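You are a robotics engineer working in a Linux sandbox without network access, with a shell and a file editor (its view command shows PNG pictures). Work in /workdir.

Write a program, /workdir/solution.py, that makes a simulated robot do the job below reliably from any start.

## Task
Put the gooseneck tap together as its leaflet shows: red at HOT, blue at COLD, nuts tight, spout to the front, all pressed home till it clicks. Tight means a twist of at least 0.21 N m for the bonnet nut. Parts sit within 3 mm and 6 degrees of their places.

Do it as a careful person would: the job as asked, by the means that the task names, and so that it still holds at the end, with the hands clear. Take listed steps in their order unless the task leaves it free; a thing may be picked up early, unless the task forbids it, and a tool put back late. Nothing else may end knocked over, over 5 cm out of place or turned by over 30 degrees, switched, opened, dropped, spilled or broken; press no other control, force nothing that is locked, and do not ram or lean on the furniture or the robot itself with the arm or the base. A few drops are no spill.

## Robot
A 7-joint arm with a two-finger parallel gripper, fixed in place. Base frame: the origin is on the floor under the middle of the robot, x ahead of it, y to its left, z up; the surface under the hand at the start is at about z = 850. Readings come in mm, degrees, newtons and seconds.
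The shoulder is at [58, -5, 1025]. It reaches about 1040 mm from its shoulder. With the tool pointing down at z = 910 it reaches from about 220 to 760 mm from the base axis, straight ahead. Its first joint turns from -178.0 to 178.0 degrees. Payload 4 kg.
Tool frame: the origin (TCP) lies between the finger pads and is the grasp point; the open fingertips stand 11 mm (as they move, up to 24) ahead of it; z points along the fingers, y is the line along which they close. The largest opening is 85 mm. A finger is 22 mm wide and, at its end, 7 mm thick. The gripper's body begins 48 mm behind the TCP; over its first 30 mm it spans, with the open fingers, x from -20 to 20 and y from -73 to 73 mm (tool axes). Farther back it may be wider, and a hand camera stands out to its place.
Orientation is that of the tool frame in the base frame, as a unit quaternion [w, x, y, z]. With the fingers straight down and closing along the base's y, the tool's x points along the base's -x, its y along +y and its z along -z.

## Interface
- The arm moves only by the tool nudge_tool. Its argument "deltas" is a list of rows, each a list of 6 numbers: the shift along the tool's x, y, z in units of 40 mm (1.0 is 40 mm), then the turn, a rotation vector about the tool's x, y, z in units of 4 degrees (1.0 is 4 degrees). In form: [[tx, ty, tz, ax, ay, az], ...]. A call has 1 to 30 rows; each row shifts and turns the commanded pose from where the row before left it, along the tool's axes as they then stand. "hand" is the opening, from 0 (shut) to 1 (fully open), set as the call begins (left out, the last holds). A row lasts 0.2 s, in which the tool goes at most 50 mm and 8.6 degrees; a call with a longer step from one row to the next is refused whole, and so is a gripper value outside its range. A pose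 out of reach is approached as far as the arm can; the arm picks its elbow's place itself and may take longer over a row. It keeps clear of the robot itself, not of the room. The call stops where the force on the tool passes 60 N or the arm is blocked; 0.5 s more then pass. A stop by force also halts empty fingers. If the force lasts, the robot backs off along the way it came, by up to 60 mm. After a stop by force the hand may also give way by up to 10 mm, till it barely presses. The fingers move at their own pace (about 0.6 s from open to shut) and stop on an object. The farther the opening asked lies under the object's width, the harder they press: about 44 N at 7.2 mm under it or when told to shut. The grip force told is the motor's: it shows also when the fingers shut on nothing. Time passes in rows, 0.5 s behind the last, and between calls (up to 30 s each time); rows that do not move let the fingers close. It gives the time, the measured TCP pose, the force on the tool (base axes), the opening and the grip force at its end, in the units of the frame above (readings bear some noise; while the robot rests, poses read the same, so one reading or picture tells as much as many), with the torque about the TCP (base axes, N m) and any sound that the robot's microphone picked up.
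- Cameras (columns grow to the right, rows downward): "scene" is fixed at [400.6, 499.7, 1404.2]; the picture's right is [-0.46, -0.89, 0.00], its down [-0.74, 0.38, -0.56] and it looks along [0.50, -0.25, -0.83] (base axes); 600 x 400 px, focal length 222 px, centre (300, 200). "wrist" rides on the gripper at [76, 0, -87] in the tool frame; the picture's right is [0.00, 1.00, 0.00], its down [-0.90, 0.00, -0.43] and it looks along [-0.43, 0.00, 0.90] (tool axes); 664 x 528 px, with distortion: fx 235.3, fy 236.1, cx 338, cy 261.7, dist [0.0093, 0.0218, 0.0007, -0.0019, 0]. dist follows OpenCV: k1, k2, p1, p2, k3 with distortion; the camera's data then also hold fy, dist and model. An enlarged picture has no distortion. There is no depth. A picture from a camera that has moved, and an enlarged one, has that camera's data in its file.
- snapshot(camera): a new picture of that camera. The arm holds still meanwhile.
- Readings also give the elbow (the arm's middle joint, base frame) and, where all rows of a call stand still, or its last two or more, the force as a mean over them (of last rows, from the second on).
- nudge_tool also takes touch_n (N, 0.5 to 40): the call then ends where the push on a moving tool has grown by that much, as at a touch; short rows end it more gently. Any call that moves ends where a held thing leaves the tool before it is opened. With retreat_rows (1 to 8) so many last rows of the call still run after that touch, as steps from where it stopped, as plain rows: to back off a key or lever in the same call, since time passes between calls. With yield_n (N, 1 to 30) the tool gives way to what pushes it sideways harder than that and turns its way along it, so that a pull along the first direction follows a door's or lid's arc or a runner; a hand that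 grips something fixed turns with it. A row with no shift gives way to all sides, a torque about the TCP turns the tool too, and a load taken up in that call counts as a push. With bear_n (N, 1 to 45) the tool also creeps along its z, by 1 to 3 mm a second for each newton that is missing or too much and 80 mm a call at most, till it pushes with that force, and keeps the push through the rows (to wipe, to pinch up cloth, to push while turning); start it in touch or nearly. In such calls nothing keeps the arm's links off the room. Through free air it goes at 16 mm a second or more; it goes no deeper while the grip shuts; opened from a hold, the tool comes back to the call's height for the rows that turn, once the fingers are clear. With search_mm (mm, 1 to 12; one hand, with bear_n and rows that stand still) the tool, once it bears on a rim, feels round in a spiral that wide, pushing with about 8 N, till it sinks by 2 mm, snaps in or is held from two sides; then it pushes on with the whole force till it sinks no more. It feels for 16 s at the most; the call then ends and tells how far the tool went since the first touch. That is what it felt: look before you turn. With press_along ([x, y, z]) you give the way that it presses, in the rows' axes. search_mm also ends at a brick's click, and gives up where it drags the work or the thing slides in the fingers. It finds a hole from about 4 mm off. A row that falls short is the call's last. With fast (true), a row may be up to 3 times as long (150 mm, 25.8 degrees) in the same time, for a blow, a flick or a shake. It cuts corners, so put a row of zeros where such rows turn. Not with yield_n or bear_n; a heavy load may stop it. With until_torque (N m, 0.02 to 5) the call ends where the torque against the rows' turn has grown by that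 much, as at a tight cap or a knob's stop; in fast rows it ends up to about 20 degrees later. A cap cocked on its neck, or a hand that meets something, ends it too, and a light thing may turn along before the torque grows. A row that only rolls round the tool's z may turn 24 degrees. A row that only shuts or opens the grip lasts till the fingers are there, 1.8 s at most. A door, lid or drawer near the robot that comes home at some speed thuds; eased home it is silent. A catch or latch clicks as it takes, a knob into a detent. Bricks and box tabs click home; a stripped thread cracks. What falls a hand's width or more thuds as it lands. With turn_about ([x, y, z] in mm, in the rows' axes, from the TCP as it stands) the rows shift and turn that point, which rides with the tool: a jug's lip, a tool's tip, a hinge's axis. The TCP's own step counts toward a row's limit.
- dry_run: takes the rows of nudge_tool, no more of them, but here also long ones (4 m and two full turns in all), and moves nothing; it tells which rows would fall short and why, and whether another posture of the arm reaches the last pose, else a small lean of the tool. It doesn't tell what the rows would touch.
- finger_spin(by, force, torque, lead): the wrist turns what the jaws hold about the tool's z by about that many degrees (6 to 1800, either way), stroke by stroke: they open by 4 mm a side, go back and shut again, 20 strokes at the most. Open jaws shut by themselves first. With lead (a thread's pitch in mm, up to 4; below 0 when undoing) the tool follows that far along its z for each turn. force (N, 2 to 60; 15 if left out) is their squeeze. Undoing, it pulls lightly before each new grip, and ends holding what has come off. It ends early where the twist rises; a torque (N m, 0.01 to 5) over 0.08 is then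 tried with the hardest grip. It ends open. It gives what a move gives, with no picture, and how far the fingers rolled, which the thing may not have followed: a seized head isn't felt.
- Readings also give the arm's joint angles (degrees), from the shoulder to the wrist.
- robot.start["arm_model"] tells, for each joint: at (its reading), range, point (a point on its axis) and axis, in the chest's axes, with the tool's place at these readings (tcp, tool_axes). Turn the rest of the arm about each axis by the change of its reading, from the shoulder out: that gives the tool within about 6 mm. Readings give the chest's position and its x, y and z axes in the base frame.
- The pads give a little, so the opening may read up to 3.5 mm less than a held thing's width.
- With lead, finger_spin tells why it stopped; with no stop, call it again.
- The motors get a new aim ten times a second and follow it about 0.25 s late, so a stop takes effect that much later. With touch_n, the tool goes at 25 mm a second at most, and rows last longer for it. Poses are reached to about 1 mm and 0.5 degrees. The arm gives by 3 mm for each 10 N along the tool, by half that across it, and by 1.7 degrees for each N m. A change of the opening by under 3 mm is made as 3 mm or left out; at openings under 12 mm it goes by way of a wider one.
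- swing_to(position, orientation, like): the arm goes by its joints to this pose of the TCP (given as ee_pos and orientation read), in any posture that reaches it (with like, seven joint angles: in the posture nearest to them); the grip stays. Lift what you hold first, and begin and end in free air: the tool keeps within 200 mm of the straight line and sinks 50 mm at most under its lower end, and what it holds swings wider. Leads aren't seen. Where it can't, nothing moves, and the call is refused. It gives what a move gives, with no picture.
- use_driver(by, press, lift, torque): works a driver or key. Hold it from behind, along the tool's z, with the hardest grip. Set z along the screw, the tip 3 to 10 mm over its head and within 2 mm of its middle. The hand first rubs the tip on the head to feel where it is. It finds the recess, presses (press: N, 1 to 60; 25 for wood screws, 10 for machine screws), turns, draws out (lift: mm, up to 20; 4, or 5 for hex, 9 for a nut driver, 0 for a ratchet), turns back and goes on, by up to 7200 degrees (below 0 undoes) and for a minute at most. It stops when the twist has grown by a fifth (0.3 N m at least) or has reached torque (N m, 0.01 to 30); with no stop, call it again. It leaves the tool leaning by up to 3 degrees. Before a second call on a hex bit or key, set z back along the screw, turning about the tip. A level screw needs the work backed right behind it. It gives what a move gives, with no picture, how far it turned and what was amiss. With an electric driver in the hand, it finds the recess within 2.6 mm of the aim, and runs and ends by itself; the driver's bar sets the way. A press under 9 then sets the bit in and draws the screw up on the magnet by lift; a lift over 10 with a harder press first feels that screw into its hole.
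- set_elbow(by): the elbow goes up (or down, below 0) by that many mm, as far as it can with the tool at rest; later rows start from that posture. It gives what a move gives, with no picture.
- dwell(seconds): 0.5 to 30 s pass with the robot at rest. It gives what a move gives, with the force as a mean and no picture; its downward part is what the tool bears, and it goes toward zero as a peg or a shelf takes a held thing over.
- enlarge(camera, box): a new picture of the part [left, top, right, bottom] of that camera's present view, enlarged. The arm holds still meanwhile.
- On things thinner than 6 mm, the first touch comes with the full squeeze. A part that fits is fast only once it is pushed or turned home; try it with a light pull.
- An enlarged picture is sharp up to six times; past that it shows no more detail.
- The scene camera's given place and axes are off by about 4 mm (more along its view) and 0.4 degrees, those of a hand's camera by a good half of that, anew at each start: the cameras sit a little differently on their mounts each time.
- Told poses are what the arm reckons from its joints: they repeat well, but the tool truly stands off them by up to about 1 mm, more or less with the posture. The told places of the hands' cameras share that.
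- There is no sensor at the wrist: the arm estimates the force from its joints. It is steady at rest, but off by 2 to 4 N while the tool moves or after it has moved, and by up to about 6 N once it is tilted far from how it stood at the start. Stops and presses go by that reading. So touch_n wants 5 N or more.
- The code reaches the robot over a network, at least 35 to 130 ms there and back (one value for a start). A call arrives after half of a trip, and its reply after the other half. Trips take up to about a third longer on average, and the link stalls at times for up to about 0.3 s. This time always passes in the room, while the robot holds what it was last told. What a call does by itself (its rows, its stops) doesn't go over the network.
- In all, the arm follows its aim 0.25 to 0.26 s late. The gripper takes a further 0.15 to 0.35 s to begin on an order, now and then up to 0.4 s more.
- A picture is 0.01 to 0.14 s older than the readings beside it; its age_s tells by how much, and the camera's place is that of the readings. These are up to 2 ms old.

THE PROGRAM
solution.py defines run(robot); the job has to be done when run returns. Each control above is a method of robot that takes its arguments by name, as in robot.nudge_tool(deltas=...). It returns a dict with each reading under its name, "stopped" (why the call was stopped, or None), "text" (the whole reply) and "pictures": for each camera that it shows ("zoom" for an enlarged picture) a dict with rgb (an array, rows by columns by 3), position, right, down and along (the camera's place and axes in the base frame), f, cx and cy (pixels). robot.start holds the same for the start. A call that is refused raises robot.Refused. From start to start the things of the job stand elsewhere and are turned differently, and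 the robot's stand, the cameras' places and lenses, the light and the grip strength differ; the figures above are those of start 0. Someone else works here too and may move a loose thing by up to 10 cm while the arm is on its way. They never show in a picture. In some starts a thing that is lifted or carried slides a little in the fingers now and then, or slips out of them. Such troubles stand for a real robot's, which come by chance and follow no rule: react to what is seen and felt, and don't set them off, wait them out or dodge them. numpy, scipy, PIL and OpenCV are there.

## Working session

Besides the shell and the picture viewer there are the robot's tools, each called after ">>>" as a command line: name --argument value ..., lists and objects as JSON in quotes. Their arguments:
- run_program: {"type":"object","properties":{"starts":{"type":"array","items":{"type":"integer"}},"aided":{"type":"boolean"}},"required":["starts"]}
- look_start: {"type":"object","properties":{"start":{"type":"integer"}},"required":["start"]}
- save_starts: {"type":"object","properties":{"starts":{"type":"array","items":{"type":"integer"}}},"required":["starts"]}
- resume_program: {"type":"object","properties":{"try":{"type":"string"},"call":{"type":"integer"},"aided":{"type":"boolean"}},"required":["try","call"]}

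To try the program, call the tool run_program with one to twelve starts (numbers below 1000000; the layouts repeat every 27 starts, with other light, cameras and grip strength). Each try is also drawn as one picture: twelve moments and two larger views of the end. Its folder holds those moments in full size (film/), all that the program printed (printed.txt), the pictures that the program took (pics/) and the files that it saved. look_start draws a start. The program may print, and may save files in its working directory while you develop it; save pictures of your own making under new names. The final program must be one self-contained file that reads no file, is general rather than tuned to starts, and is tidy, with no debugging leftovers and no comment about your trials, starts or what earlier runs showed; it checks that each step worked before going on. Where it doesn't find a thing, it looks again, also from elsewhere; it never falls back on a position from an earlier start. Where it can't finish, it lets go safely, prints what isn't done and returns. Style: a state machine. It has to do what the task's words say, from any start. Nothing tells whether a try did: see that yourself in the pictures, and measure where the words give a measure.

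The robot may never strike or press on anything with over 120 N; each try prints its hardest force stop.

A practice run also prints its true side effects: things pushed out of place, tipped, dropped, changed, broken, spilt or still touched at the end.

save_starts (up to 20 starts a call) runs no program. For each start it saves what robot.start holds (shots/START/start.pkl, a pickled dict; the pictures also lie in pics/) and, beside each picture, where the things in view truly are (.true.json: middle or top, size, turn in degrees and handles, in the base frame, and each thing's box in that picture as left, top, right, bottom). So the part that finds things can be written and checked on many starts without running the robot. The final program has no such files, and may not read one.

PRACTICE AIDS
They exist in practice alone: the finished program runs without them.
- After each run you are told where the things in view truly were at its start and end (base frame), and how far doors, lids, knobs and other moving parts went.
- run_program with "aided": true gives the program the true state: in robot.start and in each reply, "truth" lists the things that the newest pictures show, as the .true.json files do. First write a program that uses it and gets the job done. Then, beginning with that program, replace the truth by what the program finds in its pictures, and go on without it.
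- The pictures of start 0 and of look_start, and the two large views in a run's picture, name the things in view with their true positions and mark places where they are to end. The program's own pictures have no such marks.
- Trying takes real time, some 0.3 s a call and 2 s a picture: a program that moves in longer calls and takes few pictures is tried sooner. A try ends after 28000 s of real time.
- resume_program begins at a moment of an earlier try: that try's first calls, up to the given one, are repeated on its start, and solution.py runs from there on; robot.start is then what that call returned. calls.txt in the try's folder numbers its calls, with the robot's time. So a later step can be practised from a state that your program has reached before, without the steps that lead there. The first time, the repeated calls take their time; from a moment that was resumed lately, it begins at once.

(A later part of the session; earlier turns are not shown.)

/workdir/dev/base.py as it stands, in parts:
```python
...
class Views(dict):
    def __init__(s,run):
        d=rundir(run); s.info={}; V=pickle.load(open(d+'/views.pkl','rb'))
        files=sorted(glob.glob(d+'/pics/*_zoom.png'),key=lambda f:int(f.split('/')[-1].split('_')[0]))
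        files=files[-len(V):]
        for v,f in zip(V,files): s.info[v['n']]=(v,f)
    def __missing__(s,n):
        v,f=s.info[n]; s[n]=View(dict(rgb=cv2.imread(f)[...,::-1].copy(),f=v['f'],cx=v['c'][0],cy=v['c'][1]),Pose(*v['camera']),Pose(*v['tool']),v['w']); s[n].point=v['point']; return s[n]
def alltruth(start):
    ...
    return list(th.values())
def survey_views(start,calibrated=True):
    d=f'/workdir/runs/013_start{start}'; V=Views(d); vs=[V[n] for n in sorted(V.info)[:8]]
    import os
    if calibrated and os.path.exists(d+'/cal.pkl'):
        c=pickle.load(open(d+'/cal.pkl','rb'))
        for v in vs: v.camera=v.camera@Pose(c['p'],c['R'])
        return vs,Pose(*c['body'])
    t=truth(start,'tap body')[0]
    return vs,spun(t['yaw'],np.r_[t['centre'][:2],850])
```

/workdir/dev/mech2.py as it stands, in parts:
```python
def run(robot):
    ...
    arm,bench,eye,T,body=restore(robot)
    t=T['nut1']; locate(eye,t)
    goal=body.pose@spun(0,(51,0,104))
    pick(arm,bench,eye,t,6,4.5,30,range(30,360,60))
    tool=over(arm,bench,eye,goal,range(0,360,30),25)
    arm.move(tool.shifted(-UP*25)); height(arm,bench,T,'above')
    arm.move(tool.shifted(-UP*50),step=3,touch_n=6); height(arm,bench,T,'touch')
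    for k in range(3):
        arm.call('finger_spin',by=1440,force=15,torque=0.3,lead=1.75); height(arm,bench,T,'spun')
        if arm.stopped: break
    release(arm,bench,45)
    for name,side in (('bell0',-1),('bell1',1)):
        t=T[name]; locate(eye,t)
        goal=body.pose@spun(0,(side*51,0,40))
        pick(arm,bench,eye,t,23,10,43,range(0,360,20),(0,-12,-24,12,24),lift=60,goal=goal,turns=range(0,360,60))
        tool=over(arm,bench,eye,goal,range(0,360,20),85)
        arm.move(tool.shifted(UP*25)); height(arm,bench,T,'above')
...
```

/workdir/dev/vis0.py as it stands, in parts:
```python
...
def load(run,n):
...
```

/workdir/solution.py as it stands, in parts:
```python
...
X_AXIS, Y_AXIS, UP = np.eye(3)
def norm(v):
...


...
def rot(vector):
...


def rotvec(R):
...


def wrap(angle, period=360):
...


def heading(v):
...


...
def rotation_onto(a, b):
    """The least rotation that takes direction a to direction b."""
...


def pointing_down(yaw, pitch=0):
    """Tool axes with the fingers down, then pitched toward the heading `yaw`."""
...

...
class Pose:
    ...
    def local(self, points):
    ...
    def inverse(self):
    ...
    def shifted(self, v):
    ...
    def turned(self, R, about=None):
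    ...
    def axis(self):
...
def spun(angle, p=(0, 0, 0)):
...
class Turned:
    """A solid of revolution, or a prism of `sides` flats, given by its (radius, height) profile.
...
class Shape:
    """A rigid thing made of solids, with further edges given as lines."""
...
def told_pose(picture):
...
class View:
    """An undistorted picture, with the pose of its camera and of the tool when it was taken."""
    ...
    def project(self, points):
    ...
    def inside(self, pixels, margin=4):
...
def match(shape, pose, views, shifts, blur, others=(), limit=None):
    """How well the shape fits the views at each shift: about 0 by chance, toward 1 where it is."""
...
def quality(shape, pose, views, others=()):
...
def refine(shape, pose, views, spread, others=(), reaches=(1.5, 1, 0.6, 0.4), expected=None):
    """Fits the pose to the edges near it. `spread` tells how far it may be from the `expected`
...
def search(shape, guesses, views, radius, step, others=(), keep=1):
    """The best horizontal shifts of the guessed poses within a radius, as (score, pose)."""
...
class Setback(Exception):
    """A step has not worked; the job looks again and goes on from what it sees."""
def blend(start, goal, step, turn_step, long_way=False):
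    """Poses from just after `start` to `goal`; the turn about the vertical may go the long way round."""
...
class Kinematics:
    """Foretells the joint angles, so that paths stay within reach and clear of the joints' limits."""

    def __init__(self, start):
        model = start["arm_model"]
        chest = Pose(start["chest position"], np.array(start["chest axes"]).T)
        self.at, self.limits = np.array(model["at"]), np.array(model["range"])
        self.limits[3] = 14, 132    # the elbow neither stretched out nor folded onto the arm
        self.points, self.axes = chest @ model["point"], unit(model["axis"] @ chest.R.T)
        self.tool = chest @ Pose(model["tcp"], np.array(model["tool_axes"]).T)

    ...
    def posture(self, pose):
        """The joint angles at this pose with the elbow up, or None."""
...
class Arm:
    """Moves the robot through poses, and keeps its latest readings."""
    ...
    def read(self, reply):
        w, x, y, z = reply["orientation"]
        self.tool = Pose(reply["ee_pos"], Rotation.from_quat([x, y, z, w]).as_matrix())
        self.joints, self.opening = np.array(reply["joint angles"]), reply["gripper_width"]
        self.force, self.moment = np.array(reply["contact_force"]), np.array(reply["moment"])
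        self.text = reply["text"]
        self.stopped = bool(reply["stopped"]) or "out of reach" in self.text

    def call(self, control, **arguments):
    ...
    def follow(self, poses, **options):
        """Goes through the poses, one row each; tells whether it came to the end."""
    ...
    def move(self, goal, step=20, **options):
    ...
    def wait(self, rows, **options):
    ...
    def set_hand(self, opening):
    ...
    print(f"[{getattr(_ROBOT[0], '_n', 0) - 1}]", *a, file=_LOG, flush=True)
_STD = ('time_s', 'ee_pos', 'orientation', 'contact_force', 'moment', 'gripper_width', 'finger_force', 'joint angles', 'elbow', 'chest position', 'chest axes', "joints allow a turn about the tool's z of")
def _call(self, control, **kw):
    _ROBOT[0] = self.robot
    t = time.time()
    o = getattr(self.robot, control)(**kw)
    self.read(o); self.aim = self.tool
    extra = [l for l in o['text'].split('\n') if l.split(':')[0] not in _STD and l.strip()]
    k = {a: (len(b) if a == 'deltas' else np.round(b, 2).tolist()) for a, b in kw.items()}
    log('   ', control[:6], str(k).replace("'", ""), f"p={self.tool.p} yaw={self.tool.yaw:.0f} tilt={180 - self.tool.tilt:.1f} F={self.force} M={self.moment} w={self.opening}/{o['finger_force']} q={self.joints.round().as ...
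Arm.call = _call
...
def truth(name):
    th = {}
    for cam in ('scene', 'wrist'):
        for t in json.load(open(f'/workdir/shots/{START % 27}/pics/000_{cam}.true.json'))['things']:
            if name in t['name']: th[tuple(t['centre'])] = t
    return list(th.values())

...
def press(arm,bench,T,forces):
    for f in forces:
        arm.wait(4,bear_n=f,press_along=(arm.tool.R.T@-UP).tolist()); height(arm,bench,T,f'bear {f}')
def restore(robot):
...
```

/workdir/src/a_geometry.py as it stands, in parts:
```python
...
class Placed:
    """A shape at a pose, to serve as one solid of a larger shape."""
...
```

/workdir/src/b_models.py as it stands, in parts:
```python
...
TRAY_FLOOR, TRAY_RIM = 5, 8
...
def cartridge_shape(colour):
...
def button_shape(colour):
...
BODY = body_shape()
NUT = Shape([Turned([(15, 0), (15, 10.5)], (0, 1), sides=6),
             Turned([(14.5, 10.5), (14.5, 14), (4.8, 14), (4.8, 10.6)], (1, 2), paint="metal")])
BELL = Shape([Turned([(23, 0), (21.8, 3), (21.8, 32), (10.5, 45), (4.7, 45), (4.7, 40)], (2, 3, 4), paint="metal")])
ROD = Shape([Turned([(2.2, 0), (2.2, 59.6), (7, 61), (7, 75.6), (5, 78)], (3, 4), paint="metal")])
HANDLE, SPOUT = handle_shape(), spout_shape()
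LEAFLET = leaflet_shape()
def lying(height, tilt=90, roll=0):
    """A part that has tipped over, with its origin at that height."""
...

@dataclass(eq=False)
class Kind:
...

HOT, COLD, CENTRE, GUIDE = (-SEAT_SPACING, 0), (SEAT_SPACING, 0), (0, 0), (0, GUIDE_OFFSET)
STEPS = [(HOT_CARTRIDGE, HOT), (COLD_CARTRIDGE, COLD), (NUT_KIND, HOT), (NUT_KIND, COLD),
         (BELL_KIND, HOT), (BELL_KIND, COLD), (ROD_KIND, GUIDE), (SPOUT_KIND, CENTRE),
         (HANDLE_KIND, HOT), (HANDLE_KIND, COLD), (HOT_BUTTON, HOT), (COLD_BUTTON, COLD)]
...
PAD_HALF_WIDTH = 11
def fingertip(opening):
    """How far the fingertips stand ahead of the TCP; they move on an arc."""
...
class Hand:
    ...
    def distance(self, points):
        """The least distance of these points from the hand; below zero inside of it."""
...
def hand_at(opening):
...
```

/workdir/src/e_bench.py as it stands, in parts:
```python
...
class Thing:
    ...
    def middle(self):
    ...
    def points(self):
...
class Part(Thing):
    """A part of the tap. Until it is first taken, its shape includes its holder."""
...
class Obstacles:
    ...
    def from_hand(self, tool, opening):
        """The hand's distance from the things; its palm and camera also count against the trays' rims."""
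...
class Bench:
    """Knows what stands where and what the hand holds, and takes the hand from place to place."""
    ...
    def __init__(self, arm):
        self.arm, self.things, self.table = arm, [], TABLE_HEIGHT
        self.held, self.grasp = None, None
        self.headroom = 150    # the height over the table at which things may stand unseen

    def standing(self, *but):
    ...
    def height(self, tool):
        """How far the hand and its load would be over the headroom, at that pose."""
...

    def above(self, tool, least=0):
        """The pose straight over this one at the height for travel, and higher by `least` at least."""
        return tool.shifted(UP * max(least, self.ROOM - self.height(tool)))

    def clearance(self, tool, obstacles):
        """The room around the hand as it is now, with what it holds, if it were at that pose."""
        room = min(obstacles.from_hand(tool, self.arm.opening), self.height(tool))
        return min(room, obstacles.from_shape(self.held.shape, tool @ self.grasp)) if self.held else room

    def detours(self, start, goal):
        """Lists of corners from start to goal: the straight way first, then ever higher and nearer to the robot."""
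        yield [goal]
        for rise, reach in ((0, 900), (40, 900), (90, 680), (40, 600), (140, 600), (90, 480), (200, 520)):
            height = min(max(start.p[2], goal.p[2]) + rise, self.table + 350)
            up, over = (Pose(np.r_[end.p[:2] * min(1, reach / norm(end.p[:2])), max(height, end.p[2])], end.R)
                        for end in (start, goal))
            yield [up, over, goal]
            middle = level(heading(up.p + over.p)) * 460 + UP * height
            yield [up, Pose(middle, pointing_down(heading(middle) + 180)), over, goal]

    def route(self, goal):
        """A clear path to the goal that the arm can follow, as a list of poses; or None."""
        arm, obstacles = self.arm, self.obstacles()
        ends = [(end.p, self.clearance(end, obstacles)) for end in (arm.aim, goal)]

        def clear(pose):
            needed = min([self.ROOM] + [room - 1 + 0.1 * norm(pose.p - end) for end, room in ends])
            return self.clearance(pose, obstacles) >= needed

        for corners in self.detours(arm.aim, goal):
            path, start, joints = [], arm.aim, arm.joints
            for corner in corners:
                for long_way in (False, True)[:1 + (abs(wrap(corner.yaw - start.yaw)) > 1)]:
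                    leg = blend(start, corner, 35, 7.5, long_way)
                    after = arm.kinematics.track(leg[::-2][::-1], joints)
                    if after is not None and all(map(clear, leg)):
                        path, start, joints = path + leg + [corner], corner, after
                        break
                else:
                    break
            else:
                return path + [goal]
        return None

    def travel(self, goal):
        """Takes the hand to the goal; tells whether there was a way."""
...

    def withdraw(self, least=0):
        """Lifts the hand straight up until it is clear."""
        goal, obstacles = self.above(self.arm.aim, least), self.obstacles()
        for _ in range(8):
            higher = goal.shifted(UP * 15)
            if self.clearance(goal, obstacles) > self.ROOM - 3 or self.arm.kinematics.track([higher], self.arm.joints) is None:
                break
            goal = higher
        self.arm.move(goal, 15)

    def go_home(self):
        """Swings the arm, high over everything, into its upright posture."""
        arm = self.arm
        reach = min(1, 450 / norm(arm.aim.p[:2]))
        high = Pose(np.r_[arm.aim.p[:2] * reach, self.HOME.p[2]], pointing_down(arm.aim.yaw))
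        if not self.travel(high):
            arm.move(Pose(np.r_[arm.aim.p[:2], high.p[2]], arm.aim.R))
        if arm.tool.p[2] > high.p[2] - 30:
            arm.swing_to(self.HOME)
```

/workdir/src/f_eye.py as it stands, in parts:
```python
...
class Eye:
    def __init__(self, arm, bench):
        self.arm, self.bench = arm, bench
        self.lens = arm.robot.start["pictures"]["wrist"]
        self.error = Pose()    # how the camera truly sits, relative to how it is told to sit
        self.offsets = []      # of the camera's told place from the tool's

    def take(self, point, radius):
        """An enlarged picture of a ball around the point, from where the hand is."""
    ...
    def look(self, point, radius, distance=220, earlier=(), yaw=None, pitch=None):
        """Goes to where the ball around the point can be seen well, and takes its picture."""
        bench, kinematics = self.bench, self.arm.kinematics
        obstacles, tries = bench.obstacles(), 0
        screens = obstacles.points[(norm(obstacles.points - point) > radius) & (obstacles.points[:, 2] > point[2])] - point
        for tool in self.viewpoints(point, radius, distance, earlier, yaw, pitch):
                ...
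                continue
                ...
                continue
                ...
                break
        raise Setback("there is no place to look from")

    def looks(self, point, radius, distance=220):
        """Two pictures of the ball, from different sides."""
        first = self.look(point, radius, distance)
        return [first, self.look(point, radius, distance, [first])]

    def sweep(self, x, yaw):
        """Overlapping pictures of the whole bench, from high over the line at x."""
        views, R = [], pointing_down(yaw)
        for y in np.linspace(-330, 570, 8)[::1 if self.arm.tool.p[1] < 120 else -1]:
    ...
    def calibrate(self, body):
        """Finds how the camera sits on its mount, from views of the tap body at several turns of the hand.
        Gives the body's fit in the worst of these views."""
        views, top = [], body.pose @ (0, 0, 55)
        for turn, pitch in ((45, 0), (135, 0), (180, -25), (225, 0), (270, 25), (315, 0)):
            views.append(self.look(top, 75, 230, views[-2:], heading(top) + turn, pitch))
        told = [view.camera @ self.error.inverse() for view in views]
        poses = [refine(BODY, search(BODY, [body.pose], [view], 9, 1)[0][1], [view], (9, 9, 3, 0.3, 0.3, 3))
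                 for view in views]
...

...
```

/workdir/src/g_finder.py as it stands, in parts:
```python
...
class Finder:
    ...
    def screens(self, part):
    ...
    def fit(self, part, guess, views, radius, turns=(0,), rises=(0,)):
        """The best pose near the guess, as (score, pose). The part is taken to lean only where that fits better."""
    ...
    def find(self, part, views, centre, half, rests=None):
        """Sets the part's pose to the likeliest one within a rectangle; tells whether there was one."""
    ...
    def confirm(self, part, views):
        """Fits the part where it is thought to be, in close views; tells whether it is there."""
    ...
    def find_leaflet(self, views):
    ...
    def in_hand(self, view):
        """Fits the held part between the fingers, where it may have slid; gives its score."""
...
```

```bash
cd /workdir && python3 - <<'E'
s=open('src/b_models.py').read()
a=s.index('@dataclass'); b=s.index('HOT, COLD, CENTRE')
s=s[:a]+'''ALL_ROUND = tuple(range(0, 360, 20))


@dataclass(eq=False)
class Kind:
    """What is known of a kind of part. Heights are along its own axis."""
    name: str
    shape: Shape
    period: int                  # the least turn about its axis that leaves it the same; 0 if it is round
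    rests: tuple = (Pose(),)     # the ways it can rest on a level surface, upright first
    seat: float = 0              # the height of its origin in the assembled tap
    entry: float = 0             # how far over that it first reaches its seat
    engaged: float = 0           # and how far over it, it is surely past all rims
    seatings: tuple = ALL_ROUND  # the turns at which it goes in
    width: float = 0             # between the fingers
    grip: tuple = (0, 0)         # the heights between which the fingers may touch it
    sides: tuple = ALL_ROUND     # the headings of the hand that grip it well
    press: float = 0             # the force that brings it home
    clicks: bool = False
    flat_top: bool = False       # whether the fingertips can press it home
    holder: Shape = None         # what it stands in, on its tray
    sidestep: float = 0          # how far to the front it has to come down, to pass the rod's knob

    def headings(self, rest, step):
        """The rest, turned to all headings that look different."""
        period = 360 if 1 < rest.tilt < 179 else self.period
        count = max(1, int(period / step))
        return [spun(k * period / count) @ rest for k in range(count)]


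def cartridge_kind(name, colour):
    return Kind(name, cartridge_shape(colour), 180, (Pose(), lying(9)), seat=42, entry=28, engaged=25,
                seatings=(0, 180), width=7.8, grip=(38, 61), press=28, flat_top=True)


def button_kind(name, colour):
    return Kind(name, button_shape(colour), 0, (Pose(), lying(9), lying(15, 180)), seat=108, entry=6, engaged=3.5,
                width=18, grip=(7.5, 15), press=25, clicks=True, flat_top=True)


BODY_KIND = Kind("tap body", BODY, 360)
HOT_CARTRIDGE, COLD_CARTRIDGE = cartridge_kind("hot cartridge", "red"), cartridge_kind("cold cartridge", "blue")
HOT_BUTTON, COLD_BUTTON = button_kind("hot button", "red"), button_kind("cold button", "blue")
NUT_KIND = Kind("bonnet nut", NUT, 60, (Pose(), lying(15), lying(14, 180)), seat=62, entry=42, engaged=11,
                width=30, grip=(1.5, 10.5), sides=tuple(range(30, 360, 60)))
BELL_KIND = Kind("bell cover", BELL, 0, (Pose(), lying(23, 92), lying(45, 180)), seat=42, entry=62, engaged=5,
                 width=43.9, grip=(13, 32), press=20)
ROD_KIND = Kind("pull rod", ROD, 0, (Pose(), lying(2.2, 85.5)), seat=42, entry=24, engaged=15,
                width=14, grip=(61.5, 75.5), press=15,
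                holder=Shape([Turned([(6, 0), (6, 22), (2.6, 22), (2.6, 1)], (0, 1))]))
SPOUT_KIND = Kind("spout", SPOUT, 360, (Pose(), lying(13, 93), lying(13, -93)), seat=42, entry=22, engaged=16,
                  seatings=(0,), width=14.9, grip=(78, 100), sides=(90, 270), press=45, clicks=True, sidestep=6,
                  holder=Shape([Turned([(11, 0), (11, 21), (8.5, 21), (8.5, 1)])]))
HANDLE_KIND = Kind("cross handle", HANDLE, 90, (Pose(), lying(24, 180)), seat=90, entry=14, engaged=9,
                   seatings=(0, 90, 180, 270), width=34.8, grip=(3, 17), sides=(45, 135, 225, 315), press=30,
                   clicks=True, flat_top=True)

'''+s[b:]
open('src/b_models.py','w').write(s)
s=open('src/e_bench.py').read()
a=s.index('    def above('); b=s.index('    def clearance')
s=s[:a]+s[b:]
a=s.index('    def withdraw('); b=s.index('    def go_home')
s=s[:a]+'''    def withdraw(self):
        """Lifts the hand straight up until it is clear."""
        self.arm.move(self.above(self.arm.aim), 15)

'''+s[b:]
s=s.replace('''    def detours(''','''    def above(self, tool, least=0):
        """The first pose straight over this one, higher by `least` at least, that is clear enough to travel from."""
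        goal, obstacles = tool.shifted(UP * max(least, self.ROOM - self.height(tool))), self.obstacles()
        while self.clearance(goal, obstacles) < 10:
            goal = goal.shifted(UP * 10)
        return goal

    def detours(''')
open('src/e_bench.py','w').write(s)
s=open('src/f_eye.py').read()
s=s.replace('''            views.append(self.look(top, 75, 230, views[-2:], heading(top) + turn, pitch))
''','''            view = self.look(top, 75, 230, views[-2:], heading(top) + turn, pitch)
            views += [view] if view else []
        if len(views) < 4:
            return 0
''').replace('''        raise Setback("there is no place to look from")
''','''        return None
''').replace('''and takes its picture."""''','''and takes its picture; None if it can't."""''').replace('''        first = self.look(point, radius, distance)
        return [first, self.look(point, radius, distance, [first])]
''','''        first = self.look(point, radius, distance)
        second = first and self.look(point, radius, distance, [first])
        if not second:
            raise Setback("there is no place to look from")
        return [first, second]
''').replace('''        views, top = [], body.pose @ (0, 0, 55)
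''','''        views, top, self.error = [], body.pose @ (0, 0, 55), Pose()
''').replace('''        told = [view.camera @ self.error.inverse() for view in views]
''','''        told = [view.camera for view in views]
''')
open('src/f_eye.py','w').write(s)
E
cat > src/h_planner.py <<'E'


# ---------------------------------------------------------------------------------------------
# Choosing grips
# ---------------------------------------------------------------------------------------------

Plan = collections.namedtuple("Plan", "cost grip opening goal")


class Planner:
    """A grip is the tool's pose in the part's frame. The hand always comes straight down to it."""

    def __init__(self, bench):
        self.bench, self.kinematics = bench, bench.arm.kinematics

    def strain(self, tool, opening, obstacles):
        """How awkward it is to come down to this pose: 0 if easy, infinite if it can't be done."""
        room = min(obstacles.from_hand(tool.shifted(UP * rise), opening) for rise in (0, 20, 45, 80))
        if room < 1:
            return np.inf
        margin = min(self.kinematics.margin(self.kinematics.posture(tool.shifted(UP * rise))) for rise in (0, 85))
        return np.inf if margin < 7 else max(0, 25 - margin) + 4 * max(0, 9 - room)

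    def grip(self, part, side, pitch, rest, drop):
        """The grip from that direction at which the pads cover most of the part, or None. The fingertips stay
        off the surface it lies on, and reach at most `drop` under zero when it is brought to the pose `rest`."""
        kind, R = part.kind, pointing_down(side, pitch)
        if abs((part.pose.R @ R)[2, 1]) > 0.25 or (part.pose.R @ R)[2, 2] > -0.4:
            return None
        tip = fingertip(kind.width)
        across, depth = (g.ravel() for g in np.meshgrid(np.arange(-14, 14.1, 1), np.arange(0, 14.1, 0.5)))
        places = UP * np.mean(kind.grip) - np.outer(across, R[:, 0]) - np.outer(tip - depth, R[:, 2])
        corners = places[:, None] + np.array([(-PAD_HALF_WIDTH, 0, tip), (PAD_HALF_WIDTH, 0, tip)]) @ R.T
        on_pad = (np.outer(np.linspace(*kind.grip, 9), UP) - places[:, None]) @ R
        margins = np.minimum(PAD_HALF_WIDTH - np.abs(on_pad[..., 0]), tip - on_pad[..., 2])
        contact = np.clip(margins / 3, 0, 1).mean(1) * np.ptp(kind.grip)
        under = np.maximum(-(rest @ corners)[..., 2].min(1), 0)
        allowed = (under <= drop + 0.01) & ((part.pose @ corners)[..., 2].min(1) > part.points[:, 2].min() + 1.2)
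        merit = np.where(allowed & (contact > 2.5), contact - 0.5 * under - 0.05 * np.hypot(across, depth - 8), -np.inf)
        grip = Pose(places[merit.argmax()], R)
        clear = hand_at(round(kind.width + 6)).distance(grip.local(kind.shape.surface)) > 0.5
        return grip if clear and merit.max() > -np.inf else None

    def plan(self, part, grip, obstacles, cost, goal=None):
        """The plan to take the part by this grip, with the fingers as wide as there is room for."""
        tool = part.pose @ grip
        cost += sum(60 * abs(tool.R[:, 1] @ line) ** 20 for line in part.failed_grips)
        cost += 0.02 * abs(wrap(tool.yaw - self.bench.arm.tool.yaw))
        return min((Plan(cost + self.strain(tool, part.kind.width + spare, obstacles) + extra, grip, part.kind.width + spare, goal)
                    for spare, extra in ((13, 0), (7, 6))), key=lambda plan: plan.cost)

    def plans_to_seat(self, part, seat):
        """Grips by which the part can be put straight into its seat, the handiest first."""
        kind, obstacles, plans, at_seat = part.kind, self.bench.obstacles(part), [], {}
        for lean in (0, 12, 24, 36, 48, 60, 70, 80, 90, 100):
            if plans and min(plan.cost for plan in plans) < lean:
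                break
            for pitch, side in itertools.product({-lean, lean}, kind.sides):
                grip = self.grip(part, side, pitch, Pose(-UP * kind.grip[0]), 0)
                if grip is None:
                    continue
                keys = [(pitch, (side + turn) % 360) for turn in kind.seatings]
                for key, turn in zip(keys, kind.seatings):
                    if key not in at_seat:
                        at_seat[key] = self.strain(seat @ spun(turn) @ grip, kind.width + 7, obstacles)
                cost = lean + min(at_seat[key] for key in keys)
                if cost < np.inf:
                    plans.append(self.plan(part, grip, obstacles, cost))
        return sorted((plan for plan in plans if plan.cost < np.inf), key=lambda plan: plan.cost)

    def plans_to_turn(self, part, spots):
        """Grips by which the part can be set down on one of the spots, nearer to upright than it is."""
        kind, obstacles, plans, at_spot = part.kind, self.bench.obstacles(part), [], {}
        upside_down = part.pose.tilt > 135
        for lean in (120, 128, 136, 144, 152) if upside_down else (28, 36, 44, 52, 60):
            for pitch, side in itertools.product((-lean, lean), kind.sides):
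                rest = kind.rests[upside_down] @ spun(-side + 180 * (pitch < 0))
                grip = self.grip(part, side, pitch, rest.shifted(-UP * 1.2), 7 if upside_down else 2)
                if grip is None:
                    continue
                if pitch not in at_spot:
                    drop = max(0, 1.2 - (rest @ grip @ hand_at(round(kind.width)).corners)[:, 2].min())
                    places = [spun(yaw, spot + UP * drop) for spot in spots for yaw in range(0, 360, 30)]
                    at_spot[pitch] = min(((self.strain(place @ rest @ grip, kind.width + 10, obstacles) + 3 * drop, place)
                                          for place in places), key=lambda found: found[0])
                cost, place = at_spot[pitch]
                if cost < np.inf:
                    plans.append(self.plan(part, grip, obstacles, cost, place @ rest))
        return sorted((plan for plan in plans if plan.cost < np.inf), key=lambda plan: plan.cost)

    def handiest(self, tools, opening, obstacles):
        """The indices of those tool poses that can be reached, the handiest first."""
        costs = [self.strain(tool, opening, obstacles) + 0.02 * abs(wrap(tool.yaw - self.bench.arm.tool.yaw)) for tool in tools]
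        return [i for i in np.argsort(costs) if costs[i] < np.inf]
E
cat > src/j_job.py <<'E'


# ---------------------------------------------------------------------------------------------
# The job
# ---------------------------------------------------------------------------------------------

State = enum.Enum("State", "SURVEY NEXT LOCATE PICK SET_DOWN INSERT SCREW CHECK PRESS INSPECT RECOVER GIVE_UP DONE")


class Job:
    """The state machine. Each state has a method of its name, which returns the next state."""
    WHOLE_BENCH = (530, 110), (260, 600)    # its middle and half its size
    PATIENCE = 7                            # the setbacks that one step may have
    TIGHT = 0.45                            # N m

    def __init__(self, robot):
        self.robot, self.arm = robot, Arm(robot)
        self.bench = Bench(self.arm)
        self.eye, self.finder, self.planner = Eye(self.arm, self.bench), Finder(self.bench), Planner(self.bench)
        self.leaflet, self.body = Thing(LEAFLET), Part(BODY_KIND)
        self.loose = [Part(kind) for kind, _ in STEPS]
        self.bench.things = [self.leaflet, self.body] + self.loose
        self.mounted = []    # a Placed solid for each step that is done
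        self.spots = []      # level places that parts have been taken from
        self.part = self.plan = None
        self.setbacks = self.presses = self.sweeps = 0
        self.clicked = self.tight = False
        self.trouble = None

    def run(self):
        state = State.SURVEY
        while state is not State.DONE:
            note("==", state.name, self.part and self.part.kind.name)  #dev
            try:
                state = getattr(self, state.name.lower())()
            except (Setback, self.robot.Refused) as trouble:
                note("!! SETBACK", state.name, self.part and self.part.kind.name, trouble, loud=True)  #dev
                self.trouble, self.setbacks = trouble, self.setbacks + 1
                state = State.RECOVER if self.setbacks <= self.PATIENCE else State.GIVE_UP

    @property
    def place(self):
        """Where the part of this step belongs, in the body's frame."""
        kind, (x, y) = STEPS[len(self.mounted)]
        return Pose((x, y, kind.seat))

    @property
    def seat(self):
        return self.body.pose @ self.place

    @property
    def carried(self):
        return self.arm.tool @ self.bench.grasp

    @property
    def gap(self):
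        """How far the held part is over its seat."""
        return self.carried.p[2] - self.seat.p[2]

    # ----- looking for things -----

    def sweep(self):
        """Pictures of the whole bench, each time from another side."""
        self.sweeps += 1
        x = 520 if self.leaflet.pose is None else np.clip(self.leaflet.pose.p[0] - 170, 430, 570)
        return self.eye.sweep(x, -90 if self.sweeps % 2 else 90)

    def review(self, part, views, centre, half):
        """Finds the part anew in wide views, and with it all else that is no longer where it was."""
        astray = [(part, centre, half)]
        for other in [self.body] + self.loose:
            if other in self.bench.standing(part) and sum(v.inside(v.project(other.middle), 40) for v in views) > 1:
                if self.finder.fit(other, other.pose, views, 3)[0] < 0.7 * Finder.FOUND:
                    astray.append((other, other.middle[:2], (120, 120)))
        for other, _, _ in astray:
            other.pose = None
        for other, centre, half in sorted(astray, key=lambda a: -a[0].shape.radius):
            self.finder.find(other, views, centre, half)

    def pin_down(self, part):
        """Finds the part exactly: where it was last, or else around there, or else anywhere on the bench."""
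        def confirmed():
            radius = min(part.shape.radius + 14, 90)
            return part.pose is not None and self.finder.confirm(part, self.eye.looks(part.middle, radius))

        if confirmed():
            return
        areas = [self.WHOLE_BENCH] if part.pose is None else [(part.middle[:2], (135, 135)), self.WHOLE_BENCH]
        part.decoys = []
        for area in areas:
            views = self.sweep() if area is self.WHOLE_BENCH else self.eye.looks(np.r_[area[0], self.bench.table + 20], 130, 340)
            self.review(part, views, *area)
            while part.pose is not None and len(part.decoys) < 4:
                if confirmed():
                    return
                part.decoys.append(part.middle)
                self.finder.find(part, views, *area)
        raise Setback(f"the {part.kind.name} is not to be found")

    def body_is_still(self, view):
        """Corrects the body's pose by one picture; tells whether it stands where it stood."""
        body, others = self.body, self.finder.screens(self.body)
        score, near = search(body.shape, [body.pose], [view], 6, 1, others)[0]
        pose = refine(body.shape, near, [view], (0.3, 0.3, 0.02, 0.01, 0.01, 0.3), others, (1, 0.6, 0.4), body.pose)
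        note("body", round(score, 2), round(quality(body.shape, pose, [view], others), 2), near.p - body.pose.p, pose.p - body.pose.p, round(pose.yaw - body.pose.yaw, 2))  #dev
        if score < 0.22 or norm(near.p - body.pose.p) > 2.5:
            return False
        body.pose = pose
        return True

    # ----- moves that several states use -----

    def go_over(self, tools, opening, lift=0):
        """Goes over the handiest of these tool poses that there is a way to; gives its index."""
        for index in self.planner.handiest(tools, opening, self.bench.obstacles(self.part))[:5]:
            if self.bench.travel(self.bench.above(tools[index], lift)):
                return index
        raise Setback("there is no way to the place")

    def let_go(self, spare=7):
        self.part.pose, self.bench.held = self.carried, None
        self.arm.set_hand(self.part.kind.width + spare)
        self.bench.withdraw()

    def holds(self):
        return abs(self.arm.opening - self.part.kind.width) < 5

    def draw_from_holder(self):
        """Sets the held part upright, so that it does not wedge, and draws it out slowly."""
        part, arm = self.part, self.arm
        if part.stowed:
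            self.bench.things.append(Thing(part.kind.holder, Pose(part.pose.p)))
            part.shape, part.stowed = part.kind.shape, False
        upright = arm.aim.turned(rotation_onto(part.pose.axis, UP), part.pose @ (0, 0, 11))
        arm.move(upright.shifted(UP * 2), 1)
        arm.move(upright.shifted(UP * 28), 2)

    def feed(self, tool):
        """Lowers the held part into its seat until it bears, and feels for the opening if it meets a rim."""
        kind, arm = self.part.kind, self.arm
        aside = self.body.pose.R @ -Y_AXIS * kind.sidestep
        if not arm.move(tool.shifted(aside + UP * (kind.entry + 4)), 5, touch_n=8):
            raise Setback("something is in the way over the seat")
        arm.move(tool.shifted(UP * (kind.entry + 3)))
        for _ in range(2):
            arm.move(arm.aim.shifted(-UP * (self.gap + 2)), 2.5, touch_n=6)
            note("touch at gap", round(self.gap, 1), self.seat.local(self.carried.p))  #dev
            if self.gap < kind.engaged or not self.holds():
                break
            arm.press(12, search_mm=4)
        if self.gap > kind.engaged or not self.holds():
            raise Setback("the part has not gone in")

    def push_home(self):
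        """Presses the held part until it clicks or is down; a keyed part is turned to and fro if it sticks."""
        kind, arm = self.part.kind, self.arm
        clicks = arm.clicks
        for force in (min(kind.press, 22), kind.press):
            if arm.clicks == clicks:
                arm.press(force)
        for turn in (5, -10, 15, -20, 10) if kind.period == 180 else ():
            if self.gap > 1.5:
                arm.press(kind.press, blend(arm.aim, arm.aim.turned(rot(UP * turn), self.carried.p), 5, 1))
        note("pressed to gap", round(self.gap, 1), self.seat.local(self.carried.p), arm.clicks - clicks)  #dev
        self.clicked = arm.clicks > clicks
        arm.press(1.5)

    # ----- the states -----

    def survey(self):
        """Finds the leaflet and the body, calibrates the camera on the body, and finds the loose parts."""
        self.bench.go_home()
        self.eye.error = Pose()
        views, scene = self.sweep(), self.robot.start["pictures"]["scene"]
        self.leaflet.pose = self.finder.find_leaflet(views + [View(scene, told_pose(scene))])
        if not self.finder.find(self.body, views, *self.WHOLE_BENCH):
            raise Setback("the tap body is not to be found")
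        if self.eye.calibrate(self.body) < Finder.FOUND:
            raise Setback("the tap body does not look as it should")
        note("calibrated", self.eye.error.p, rotvec(self.eye.error.R), self.body.pose.p, self.body.pose.yaw, self.leaflet.pose.p)  #dev
        for view in views:
            view.camera = view.camera @ self.eye.error
        for part in sorted(self.loose, key=lambda part: -part.shape.radius):
            found = self.finder.find(part, views, *self.WHOLE_BENCH, None if part.kind.clicks else part.kind.rests[:1])
            if found and part.kind is SPOUT_KIND:
                self.bench.headroom = 70
        return State.NEXT

    def next(self):
        """Takes up the leaflet's next step."""
        self.setbacks = self.presses = 0
        self.clicked = self.tight = False
        if len(self.mounted) == len(STEPS):
            return State.INSPECT
        parts = [part for part in self.loose if part.kind is STEPS[len(self.mounted)][0]]
        self.part = min(parts, key=lambda part: np.inf if part.pose is None else norm(part.pose.p))
        return State.LOCATE

    def locate(self):
        self.pin_down(self.part)
        return State.PICK

    def pick(self):
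        """Takes the part by a grip that serves to put it in, or else to lay it down a better way."""
        part, arm, bench = self.part, self.arm, self.bench
        plans = self.planner.plans_to_seat(part, self.seat)
        if not plans and part.pose.tilt > 45:
            plans = self.planner.plans_to_turn(part, self.spots[-6:] + [np.r_[part.middle[:2], part.points[:, 2].min()]])
        for self.plan in plans[:6]:
            arm.set_hand(self.plan.opening)
            if bench.travel(bench.above(part.pose @ self.plan.grip)):
                break
        else:
            raise Setback(f"there is no way to grip the {part.kind.name}")
        grip = self.plan.grip
        note("plan", round(self.plan.cost), grip.p, round(grip.yaw), round(180 - grip.tilt), self.plan.opening, self.plan.goal and self.plan.goal.p)  #dev
        lowest = (part.pose @ grip @ hand_at(round(arm.opening)).corners)[:, 2].min()
        arm.move((part.pose @ grip).shifted(UP * (part.points[:, 2].max() + 14 - lowest)), 5, touch_n=8)
        view, others = self.eye.take(part.middle, part.shape.radius + 8), self.finder.screens(part)
        pose = refine(part.shape, part.pose, [view], (0.3, 0.3, 0.05, 0.1, 0.1, 1), others, (1, 0.6, 0.4))
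        note("hover", round(self.finder.score(part, pose, [view]), 2), pose.p - part.pose.p)  #dev
        if self.finder.score(part, pose, [view]) < 0.7 * Finder.FOUND:
            raise Setback(f"the {part.kind.name} is not where it was")
        part.pose, tool = pose, pose @ grip
        arm.move(tool, 4, touch_n=8)
        if arm.tool.p[2] < tool.p[2] + 2:
            arm.set_hand(0)
        if not self.holds():
            part.failed_grips.append(tool.R[:, 1])
            raise Setback(f"the fingers have not got the {part.kind.name}")
        grasp = arm.tool.inverse() @ part.pose
        bench.held, bench.grasp = part, grasp.shifted(-Y_AXIS * (grasp @ (UP * np.mean(part.kind.grip)))[1])
        if part.kind.holder and part.pose.tilt < 20:
            self.draw_from_holder()
        elif part.pose.tilt < 1 and part.pose.p[2] < bench.table + TRAY_RIM and part.shape.radius > 15:
            self.spots.append(part.pose.p)
        bench.withdraw()
        if not self.holds():
            raise Setback(f"the {part.kind.name} has slipped out")
        return State.INSERT if self.plan.goal is None else State.SET_DOWN

    def set_down(self):
        """Lays the held part down as planned, to take it again by a better grip."""
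        tool = self.plan.goal @ self.plan.grip
        self.go_over([tool], self.arm.opening + 10)
        self.arm.move(tool.shifted(-UP * 0.5), 3, touch_n=7)
        if not self.holds():
            raise Setback("the part has slipped out")
        self.let_go(10)
        self.part.pose = self.part.pose.shifted(UP * (self.plan.goal.p[2] - self.part.pose.p[2]))
        self.part.failed_grips = []
        return State.LOCATE

    def insert(self):
        """Carries the part over its seat, looks at both, and puts it in."""
        kind, arm, bench = self.part.kind, self.arm, self.bench
        aside = Pose(-Y_AXIS * kind.sidestep)
        tools = [self.seat @ aside @ spun(turn) @ bench.grasp.inverse() for turn in kind.seatings]
        turn = kind.seatings[self.go_over(tools, arm.opening + 7, kind.entry + 15)]
        if not self.body_is_still(self.eye.take(self.body.pose @ (self.place.p[0] / 3, 0, 65), 75)):
            self.pin_down(self.body)
            raise Setback("the tap body was not where it had been")
        if self.finder.in_hand(self.eye.take(self.carried @ kind.shape.middle, kind.shape.radius + 10)) < 0.15:
            raise Setback("the part is not to be seen in the hand")
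        self.feed(self.seat @ spun(turn) @ bench.grasp.inverse())
        if kind is not NUT_KIND:
            self.push_home()
        elif arm.tool.tilt > 177:
            return State.SCREW
        self.let_go()
        return State.CHECK

    def screw(self):
        """Runs the nut down its thread, and tightens it with the hardest grip."""
        part, arm, bench = self.part, self.arm, self.bench
        if not bench.held:
            nut = spun(part.pose.yaw, np.r_[self.seat.p[:2], part.pose.p[2]])
            grips = [Pose(UP * (NUT_KIND.grip[0] + fingertip(NUT_KIND.width)), pointing_down(side)) for side in NUT_KIND.sides]
            arm.set_hand(NUT_KIND.width + 13)
            grip = grips[self.go_over([nut @ grip for grip in grips], arm.opening)]
            if not arm.move(nut @ grip, 4, touch_n=8):
                raise Setback("the fingers have not got round the nut")
            arm.set_hand(0)
            bench.held, bench.grasp = part, grip.inverse()
        for _ in range(4):
            arm.call("finger_spin", by=1440, force=15, torque=0.3, lead=1.6)
            if arm.stopped:
                break
        note("spun to gap", round(self.gap, 1), self.seat.local(self.carried.p))  #dev
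        arm.set_hand(0)
        slack = arm.moment[2]
        for _ in range(7):
            arm.follow([arm.aim.turned(rot(-UP * 3), self.carried.p)])
            self.tight = min(arm.moment[2], arm.moment[2] - slack + 0.1) > self.TIGHT
            if self.tight:
                break
        note("tight", self.tight, arm.moment[2], slack)  #dev
        self.let_go(13)
        return State.CHECK

    def check(self):
        """Looks whether the part is home, and if it is not, what is left to do."""
        part, kind, body = self.part, self.part.kind, self.body
        part.pose = spun(part.pose.yaw, self.seat.p)
        views = self.eye.looks(body.pose @ (self.place.p[0] / 2, 0, 85), 80)
        if not self.finder.confirm(body, views):
            part.pose = None
            self.pin_down(body)
            part.pose = self.seat
            raise Setback("the tap body was not where it had been")
        score, part.pose = self.finder.in_seat(part, self.seat, views)
        gap, askew = part.pose.p[2] - self.seat.p[2], min(abs(wrap(part.pose.yaw - self.seat.yaw - turn)) for turn in kind.seatings)
        note("check", round(score, 2), self.seat.local(part.pose.p), round(part.pose.tilt, 1), round(askew, 1), self.clicked, self.tight)  #dev
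        if score < 0.7 * Finder.FOUND:
            part.pose = Pose(np.r_[self.seat.p[:2], self.bench.table])
            return State.LOCATE
        down, self.presses = gap < 1.8, self.presses + 1
        if down and (self.tight if kind is NUT_KIND else self.clicked or not kind.clicks or self.presses > 2):
            self.mounted.append(Placed(kind.shape, spun(part.pose.yaw - body.pose.yaw, self.place.p)))
            body.shape = Shape(BODY.solids + self.mounted, BODY.lines)
            self.loose.remove(part)
            self.bench.things.remove(part)
            return State.NEXT
        if self.presses > 6:
            self.setbacks = self.PATIENCE
            raise Setback(f"the {kind.name} does not go home")
        if gap < kind.engaged + 2 and kind is NUT_KIND:
            return State.SCREW
        return State.PRESS if gap < kind.engaged + 2 and kind.flat_top and self.presses % 3 else State.PICK

    def press(self):
        """Presses on the part's top with the shut fingers."""
        arm, top = self.arm, np.r_[self.seat.p[:2], self.part.points[:, 2].max()]
        arm.set_hand(0)
        tools = [Pose(top + UP * fingertip(0), pointing_down(yaw)) for yaw in ALL_ROUND]
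        tool, clicks = tools[self.go_over(tools, 0, 20)], arm.clicks
        arm.move(tool.shifted(-UP * 4), 3, touch_n=6)
        for force in (25, 35, 45):
            if arm.clicks == clicks:
                arm.press(force)
        self.clicked |= arm.clicks > clicks
        self.bench.withdraw()
        return State.CHECK

    def inspect(self):
        """A last look at the whole tap, which also leaves the hand clear of it."""
        self.part = None
        views = self.eye.looks(self.body.pose @ (0, -15, 110), 100, 300)
        if not self.finder.confirm(self.body, views):
            self.pin_down(self.body)
        print("The tap is put together.")
        return State.DONE

    def recover(self):
        """Backs off after a setback, and goes on from what the hand still holds."""
        part, arm, bench = self.part, self.arm, self.bench
        arm.wait(2)
        if bench.held and not self.holds():
            part.pose, bench.held = self.carried, None
            part.pose = part.pose if self.at_seat() else Pose(np.r_[part.middle[:2], bench.table])
        if part and not bench.held:
            arm.set_hand(max(arm.opening, part.kind.width + 7))
        bench.withdraw()
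        if self.setbacks % 3 == 2:
            bench.go_home()
        if self.body.pose is None and part:
            self.pin_down(self.body)
        if bench.held:
            return State.INSERT if self.plan.goal is None else State.SET_DOWN
        if part:
            return State.CHECK if self.at_seat() else State.LOCATE
        return State.INSPECT if self.mounted else State.SURVEY

    def at_seat(self):
        pose = self.part.pose
        return pose is not None and norm(pose.p[:2] - self.seat.p[:2]) < 10 and pose.p[2] > self.seat.p[2] - 10

    def give_up(self):
        """Puts down what the hand holds, where it was taken from, and tells what is not done."""
        try:
            if self.bench.held:
                self.bench.withdraw()
                tool = self.part.pose @ self.plan.grip
                if self.bench.travel(self.bench.above(tool)):
                    self.arm.move(tool, 4, touch_n=7)
                    self.let_go()
            self.bench.withdraw()
        except (Setback, self.robot.Refused):
            pass
        missing = ", ".join(kind.name for kind, _ in STEPS[len(self.mounted):]) or "the last look"
        print(f"Stopped, because {self.trouble}. Not done: {missing}.")
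        return State.DONE


def run(robot):
    Job(robot).run()
E
cat >> src/g_finder.py <<'E'

    def in_seat(self, part, seat, views):
        """Fits the part on the axis of its seat, at any height at which it may have stuck; gives (score, pose)."""
        kind, others = part.kind, self.screens(part)
        rises = np.outer(np.arange(-1, kind.entry + 3), UP)
        guesses = [seat @ pose for pose in kind.headings(Pose(), 6 if kind.period < 360 else 360)]
        scores = np.array([match(part.shape, guess, views, rises, 0.5, others, 200) for guess in guesses])
        turn, rise = np.unravel_index(scores.argmax(), scores.shape)
        pose = refine(part.shape, guesses[turn].shifted(rises[rise]), views, (0.5, 0.5, 3, 1, 1, 5), others)
        return self.score(part, pose, views), pose
E
cat > dev/tail.py <<'E'


# ---- development only: logging ----
import os, pickle, time, json, traceback, re
np.set_printoptions(precision=2, suppress=True, linewidth=250)
_LOG = open('log.txt', 'a')
_VIEWS = []
_ROBOT = [None]
_T0 = time.time()
def note(*a, loud=False):
    line = re.sub(r'np\.float\d+\(([^)]*)\)', r'\1', ' '.join(map(str, a))).replace('array', '')
    line = re.sub(r'\s+', ' ', line).replace('[ ', '[').replace(' ]', ']').replace(' ,', ',')
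    print(f"[{getattr(_ROBOT[0], '_n', 0) - 1} {time.time() - _T0:.0f}s]", line, file=_LOG, flush=True)
    if loud: print(line[:150])
log = note
_STD = ('time_s', 'ee_pos', 'orientation', 'contact_force', 'moment', 'gripper_width', 'finger_force', 'joint angles', 'elbow', 'chest position', 'chest axes', "joints allow a turn about the tool's z of")
def _call(self, control, **kw):
    _ROBOT[0] = self.robot
    o = getattr(self.robot, control)(**kw)
    self.read(o); self.aim = self.tool
    extra = [l for l in o['text'].split('\n') if l.split(':')[0] not in _STD and l.strip()]
    k = {a: (len(b) if a == 'deltas' else np.round(b, 2).tolist()) for a, b in kw.items() if a not in ('press_along', 'like', 'orientation')}
    note('.', control[:6], str(k).replace("'", ""), f"p={self.tool.p} yaw={self.tool.yaw:.0f} tilt={180 - self.tool.tilt:.1f} F={self.force} M={self.moment} w={self.opening}/{o['finger_force']} q={self.joints.round().astype(int)}", (o['stopped'] or '')[:60], [l[:150] for l in extra if not l.startswith(('stopped', 'mean force'))] or '')
Arm.call = _call
_take = Eye.take
def _take2(self, point, radius):
    _ROBOT[0] = self.arm.robot
    v = _take(self, point, radius)
    v.n = self.arm.robot._n - 1
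    _VIEWS.append(dict(n=v.n, f=v.f, c=v.centre, camera=(v.camera.p, v.camera.R), tool=(self.arm.tool.p, self.arm.tool.R), w=self.arm.opening, point=point, radius=radius))
    pickle.dump(_VIEWS, open('views.pkl', 'wb'))
    note('. picture', np.round(point), round(radius), 'from', np.round(v.camera.p))
    return v
Eye.take = _take2
START = int(os.getcwd().split('start')[-1].split('_')[0]) if 'start' in os.getcwd() else -1
def truth(name):
    th = {}
    for cam in ('scene', 'wrist'):
        for t in json.load(open(f'/workdir/shots/{START % 27}/pics/000_{cam}.true.json'))['things']:
            if name in t['name']: th[tuple(t['centre'])] = t
    return list(th.values())
def true_place(name, p):
    t = min(truth(name), key=lambda t: norm(p - t['centre']), default=None)
    return t and f"| truth off {(p - t['centre']).round(1)} yaw {t['yaw']} tilt {t['tilt']}"

def _state(job):
    P = lambda p: None if p is None else (p.p, p.R)
    return dict(error=P(job.eye.error), offsets=job.eye.offsets, table=job.bench.table, headroom=job.bench.headroom, leaflet=P(job.leaflet.pose), body=P(job.body.pose),
                loose=[(p.kind.name, P(p.pose)) for p in job.loose], mounted=[P(m.frame) for m in job.mounted], spots=job.spots,
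                holders=[(t.shape is ROD_KIND.holder, P(t.pose)) for t in job.bench.things if t.shape in (ROD_KIND.holder, SPOUT_KIND.holder)], lens={k: v for k, v in job.eye.lens.items()}, model=job.robot.start['arm_model'])
def _restore(job, s):
    P = lambda p: None if p is None else Pose(*p)
    job.eye.error, job.eye.offsets, job.bench.table, job.bench.headroom, job.leaflet.pose, job.body.pose, job.spots = P(s['error']), s['offsets'], s['table'], s['headroom'], P(s['leaflet']), P(s['body']), s['spots']
    kinds = {k.name: k for k, _ in STEPS}
    job.loose = [Part(kinds[n]) for n, _ in s['loose']]
    for p, (_, q) in zip(job.loose, s['loose']): p.pose = P(q)
    job.mounted = [Placed(k.shape, P(q)) for (k, _), q in zip(STEPS, s['mounted'])]
    job.body.shape = Shape(BODY.solids + job.mounted, BODY.lines)
    job.bench.things = [job.leaflet, job.body] + job.loose + [Thing((ROD_KIND if r else SPOUT_KIND).holder, P(q)) for r, q in s['holders']]
    job.sweeps = 1
_next = Job.next
def _next2(self):
    n = self.robot._n - 1
    pickle.dump(_state(self), open(f'state_{len(self.mounted)}.pkl', 'wb'))
    note('#### step', len(self.mounted), 'after call', n)
    return _next(self)
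Job.next = _next2
def run(robot):
    try:
        if RESUME:
            s = pickle.load(open(RESUME, 'rb'))
            robot.start.setdefault('arm_model', s['model']); robot.start['pictures'] = dict(wrist=s['lens'])
            job = Job(robot); _restore(job, s); job.survey = lambda: State.NEXT
        else:
            job = Job(robot)
        job.run()
        note('finished')
    except Exception:
        note(traceback.format_exc()); print(traceback.format_exc())
E
cat > dev/mk.sh <<'E'
#!/bin/bash
# mk.sh [RUN STEP]: development build (resuming at that step of that run); mk.sh final: the plain program
cd /workdir
if [ "$1" = final ]; then cat src/[a-y]_*.py | grep -v '#dev$' > solution.py
else cat src/[a-y]_*.py dev/tail.py > solution.py
  if [ -n "$1" ]; then echo "RESUME='/workdir/runs/$1/state_$2.pkl'" >> solution.py; grep "#### step $2 " runs/$1/log.txt; else echo "RESUME=None" >> solution.py; fi
fi
python3 -m py_compile solution.py && wc -l solution.py
E
cat > dev/lg.sh <<'E'
#!/bin/bash
d=$(ls -d /workdir/runs/$1* | tail -1)
grep -vE '^\[[^]]*\] \. ' $d/log.txt | cut -c1-${2:-200}
E
cd dev && python3 - <<'E'
s=open('base.py').read()
s=s.replace("Pose(*v['camera']),Pose(*v['tool']),v['w'])","Pose(*v['camera']),[(hand_at(round(v['w'])),Pose(*v['tool']))]); s[n].tool=Pose(*v['tool'])")
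s+="def note(*a,**k): print(*a)\ndef true_place(*a): return ''\n"
open('base.py','w').write(s)
E
./mk.sh; python3 - <<'E'
from base import *
# leaflet clearance of the spinning hand, all layouts
foot={0:668,1:718,2:668,3:716,4:668,5:618,6:718,7:612,8:668,9:718,10:768,11:718,12:668,13:618,14:662,15:660,16:668,17:618,18:718,19:765,20:668,21:618,22:668,23:668,24:668,25:618,26:718}
out=[]
for s in range(27):
    t=truth(s,'tap body')[0]; b=spun(t['yaw'],np.r_[t['centre'][:2],850]); ob=Obstacles([Thing(LEAFLET,Pose((foot[s],t['centre'][1],850)))],0)
    out.append((s,round(min(ob.from_hand(Pose(b@(x,0,87),pointing_down(y)),45) for x in (-51,51) for y in range(0,360,15)))))
print(out)
E
```

```text
1729 solution.py
[(0, 80), (1, 95), (2, 61), (3, 110), (4, 88), (5, 97), (6, 85), (7, 130), (8, 75), (9, 100), (10, 72), (11, 117), (12, 78), (13, 85), (14, 124), (15, 111), (16, 76), (17, 92), (18, 121), (19, 111), (20, 118), (21, 127), (22, 133), (23, 67), (24, 127), (25, 67), (26, 107)]
```

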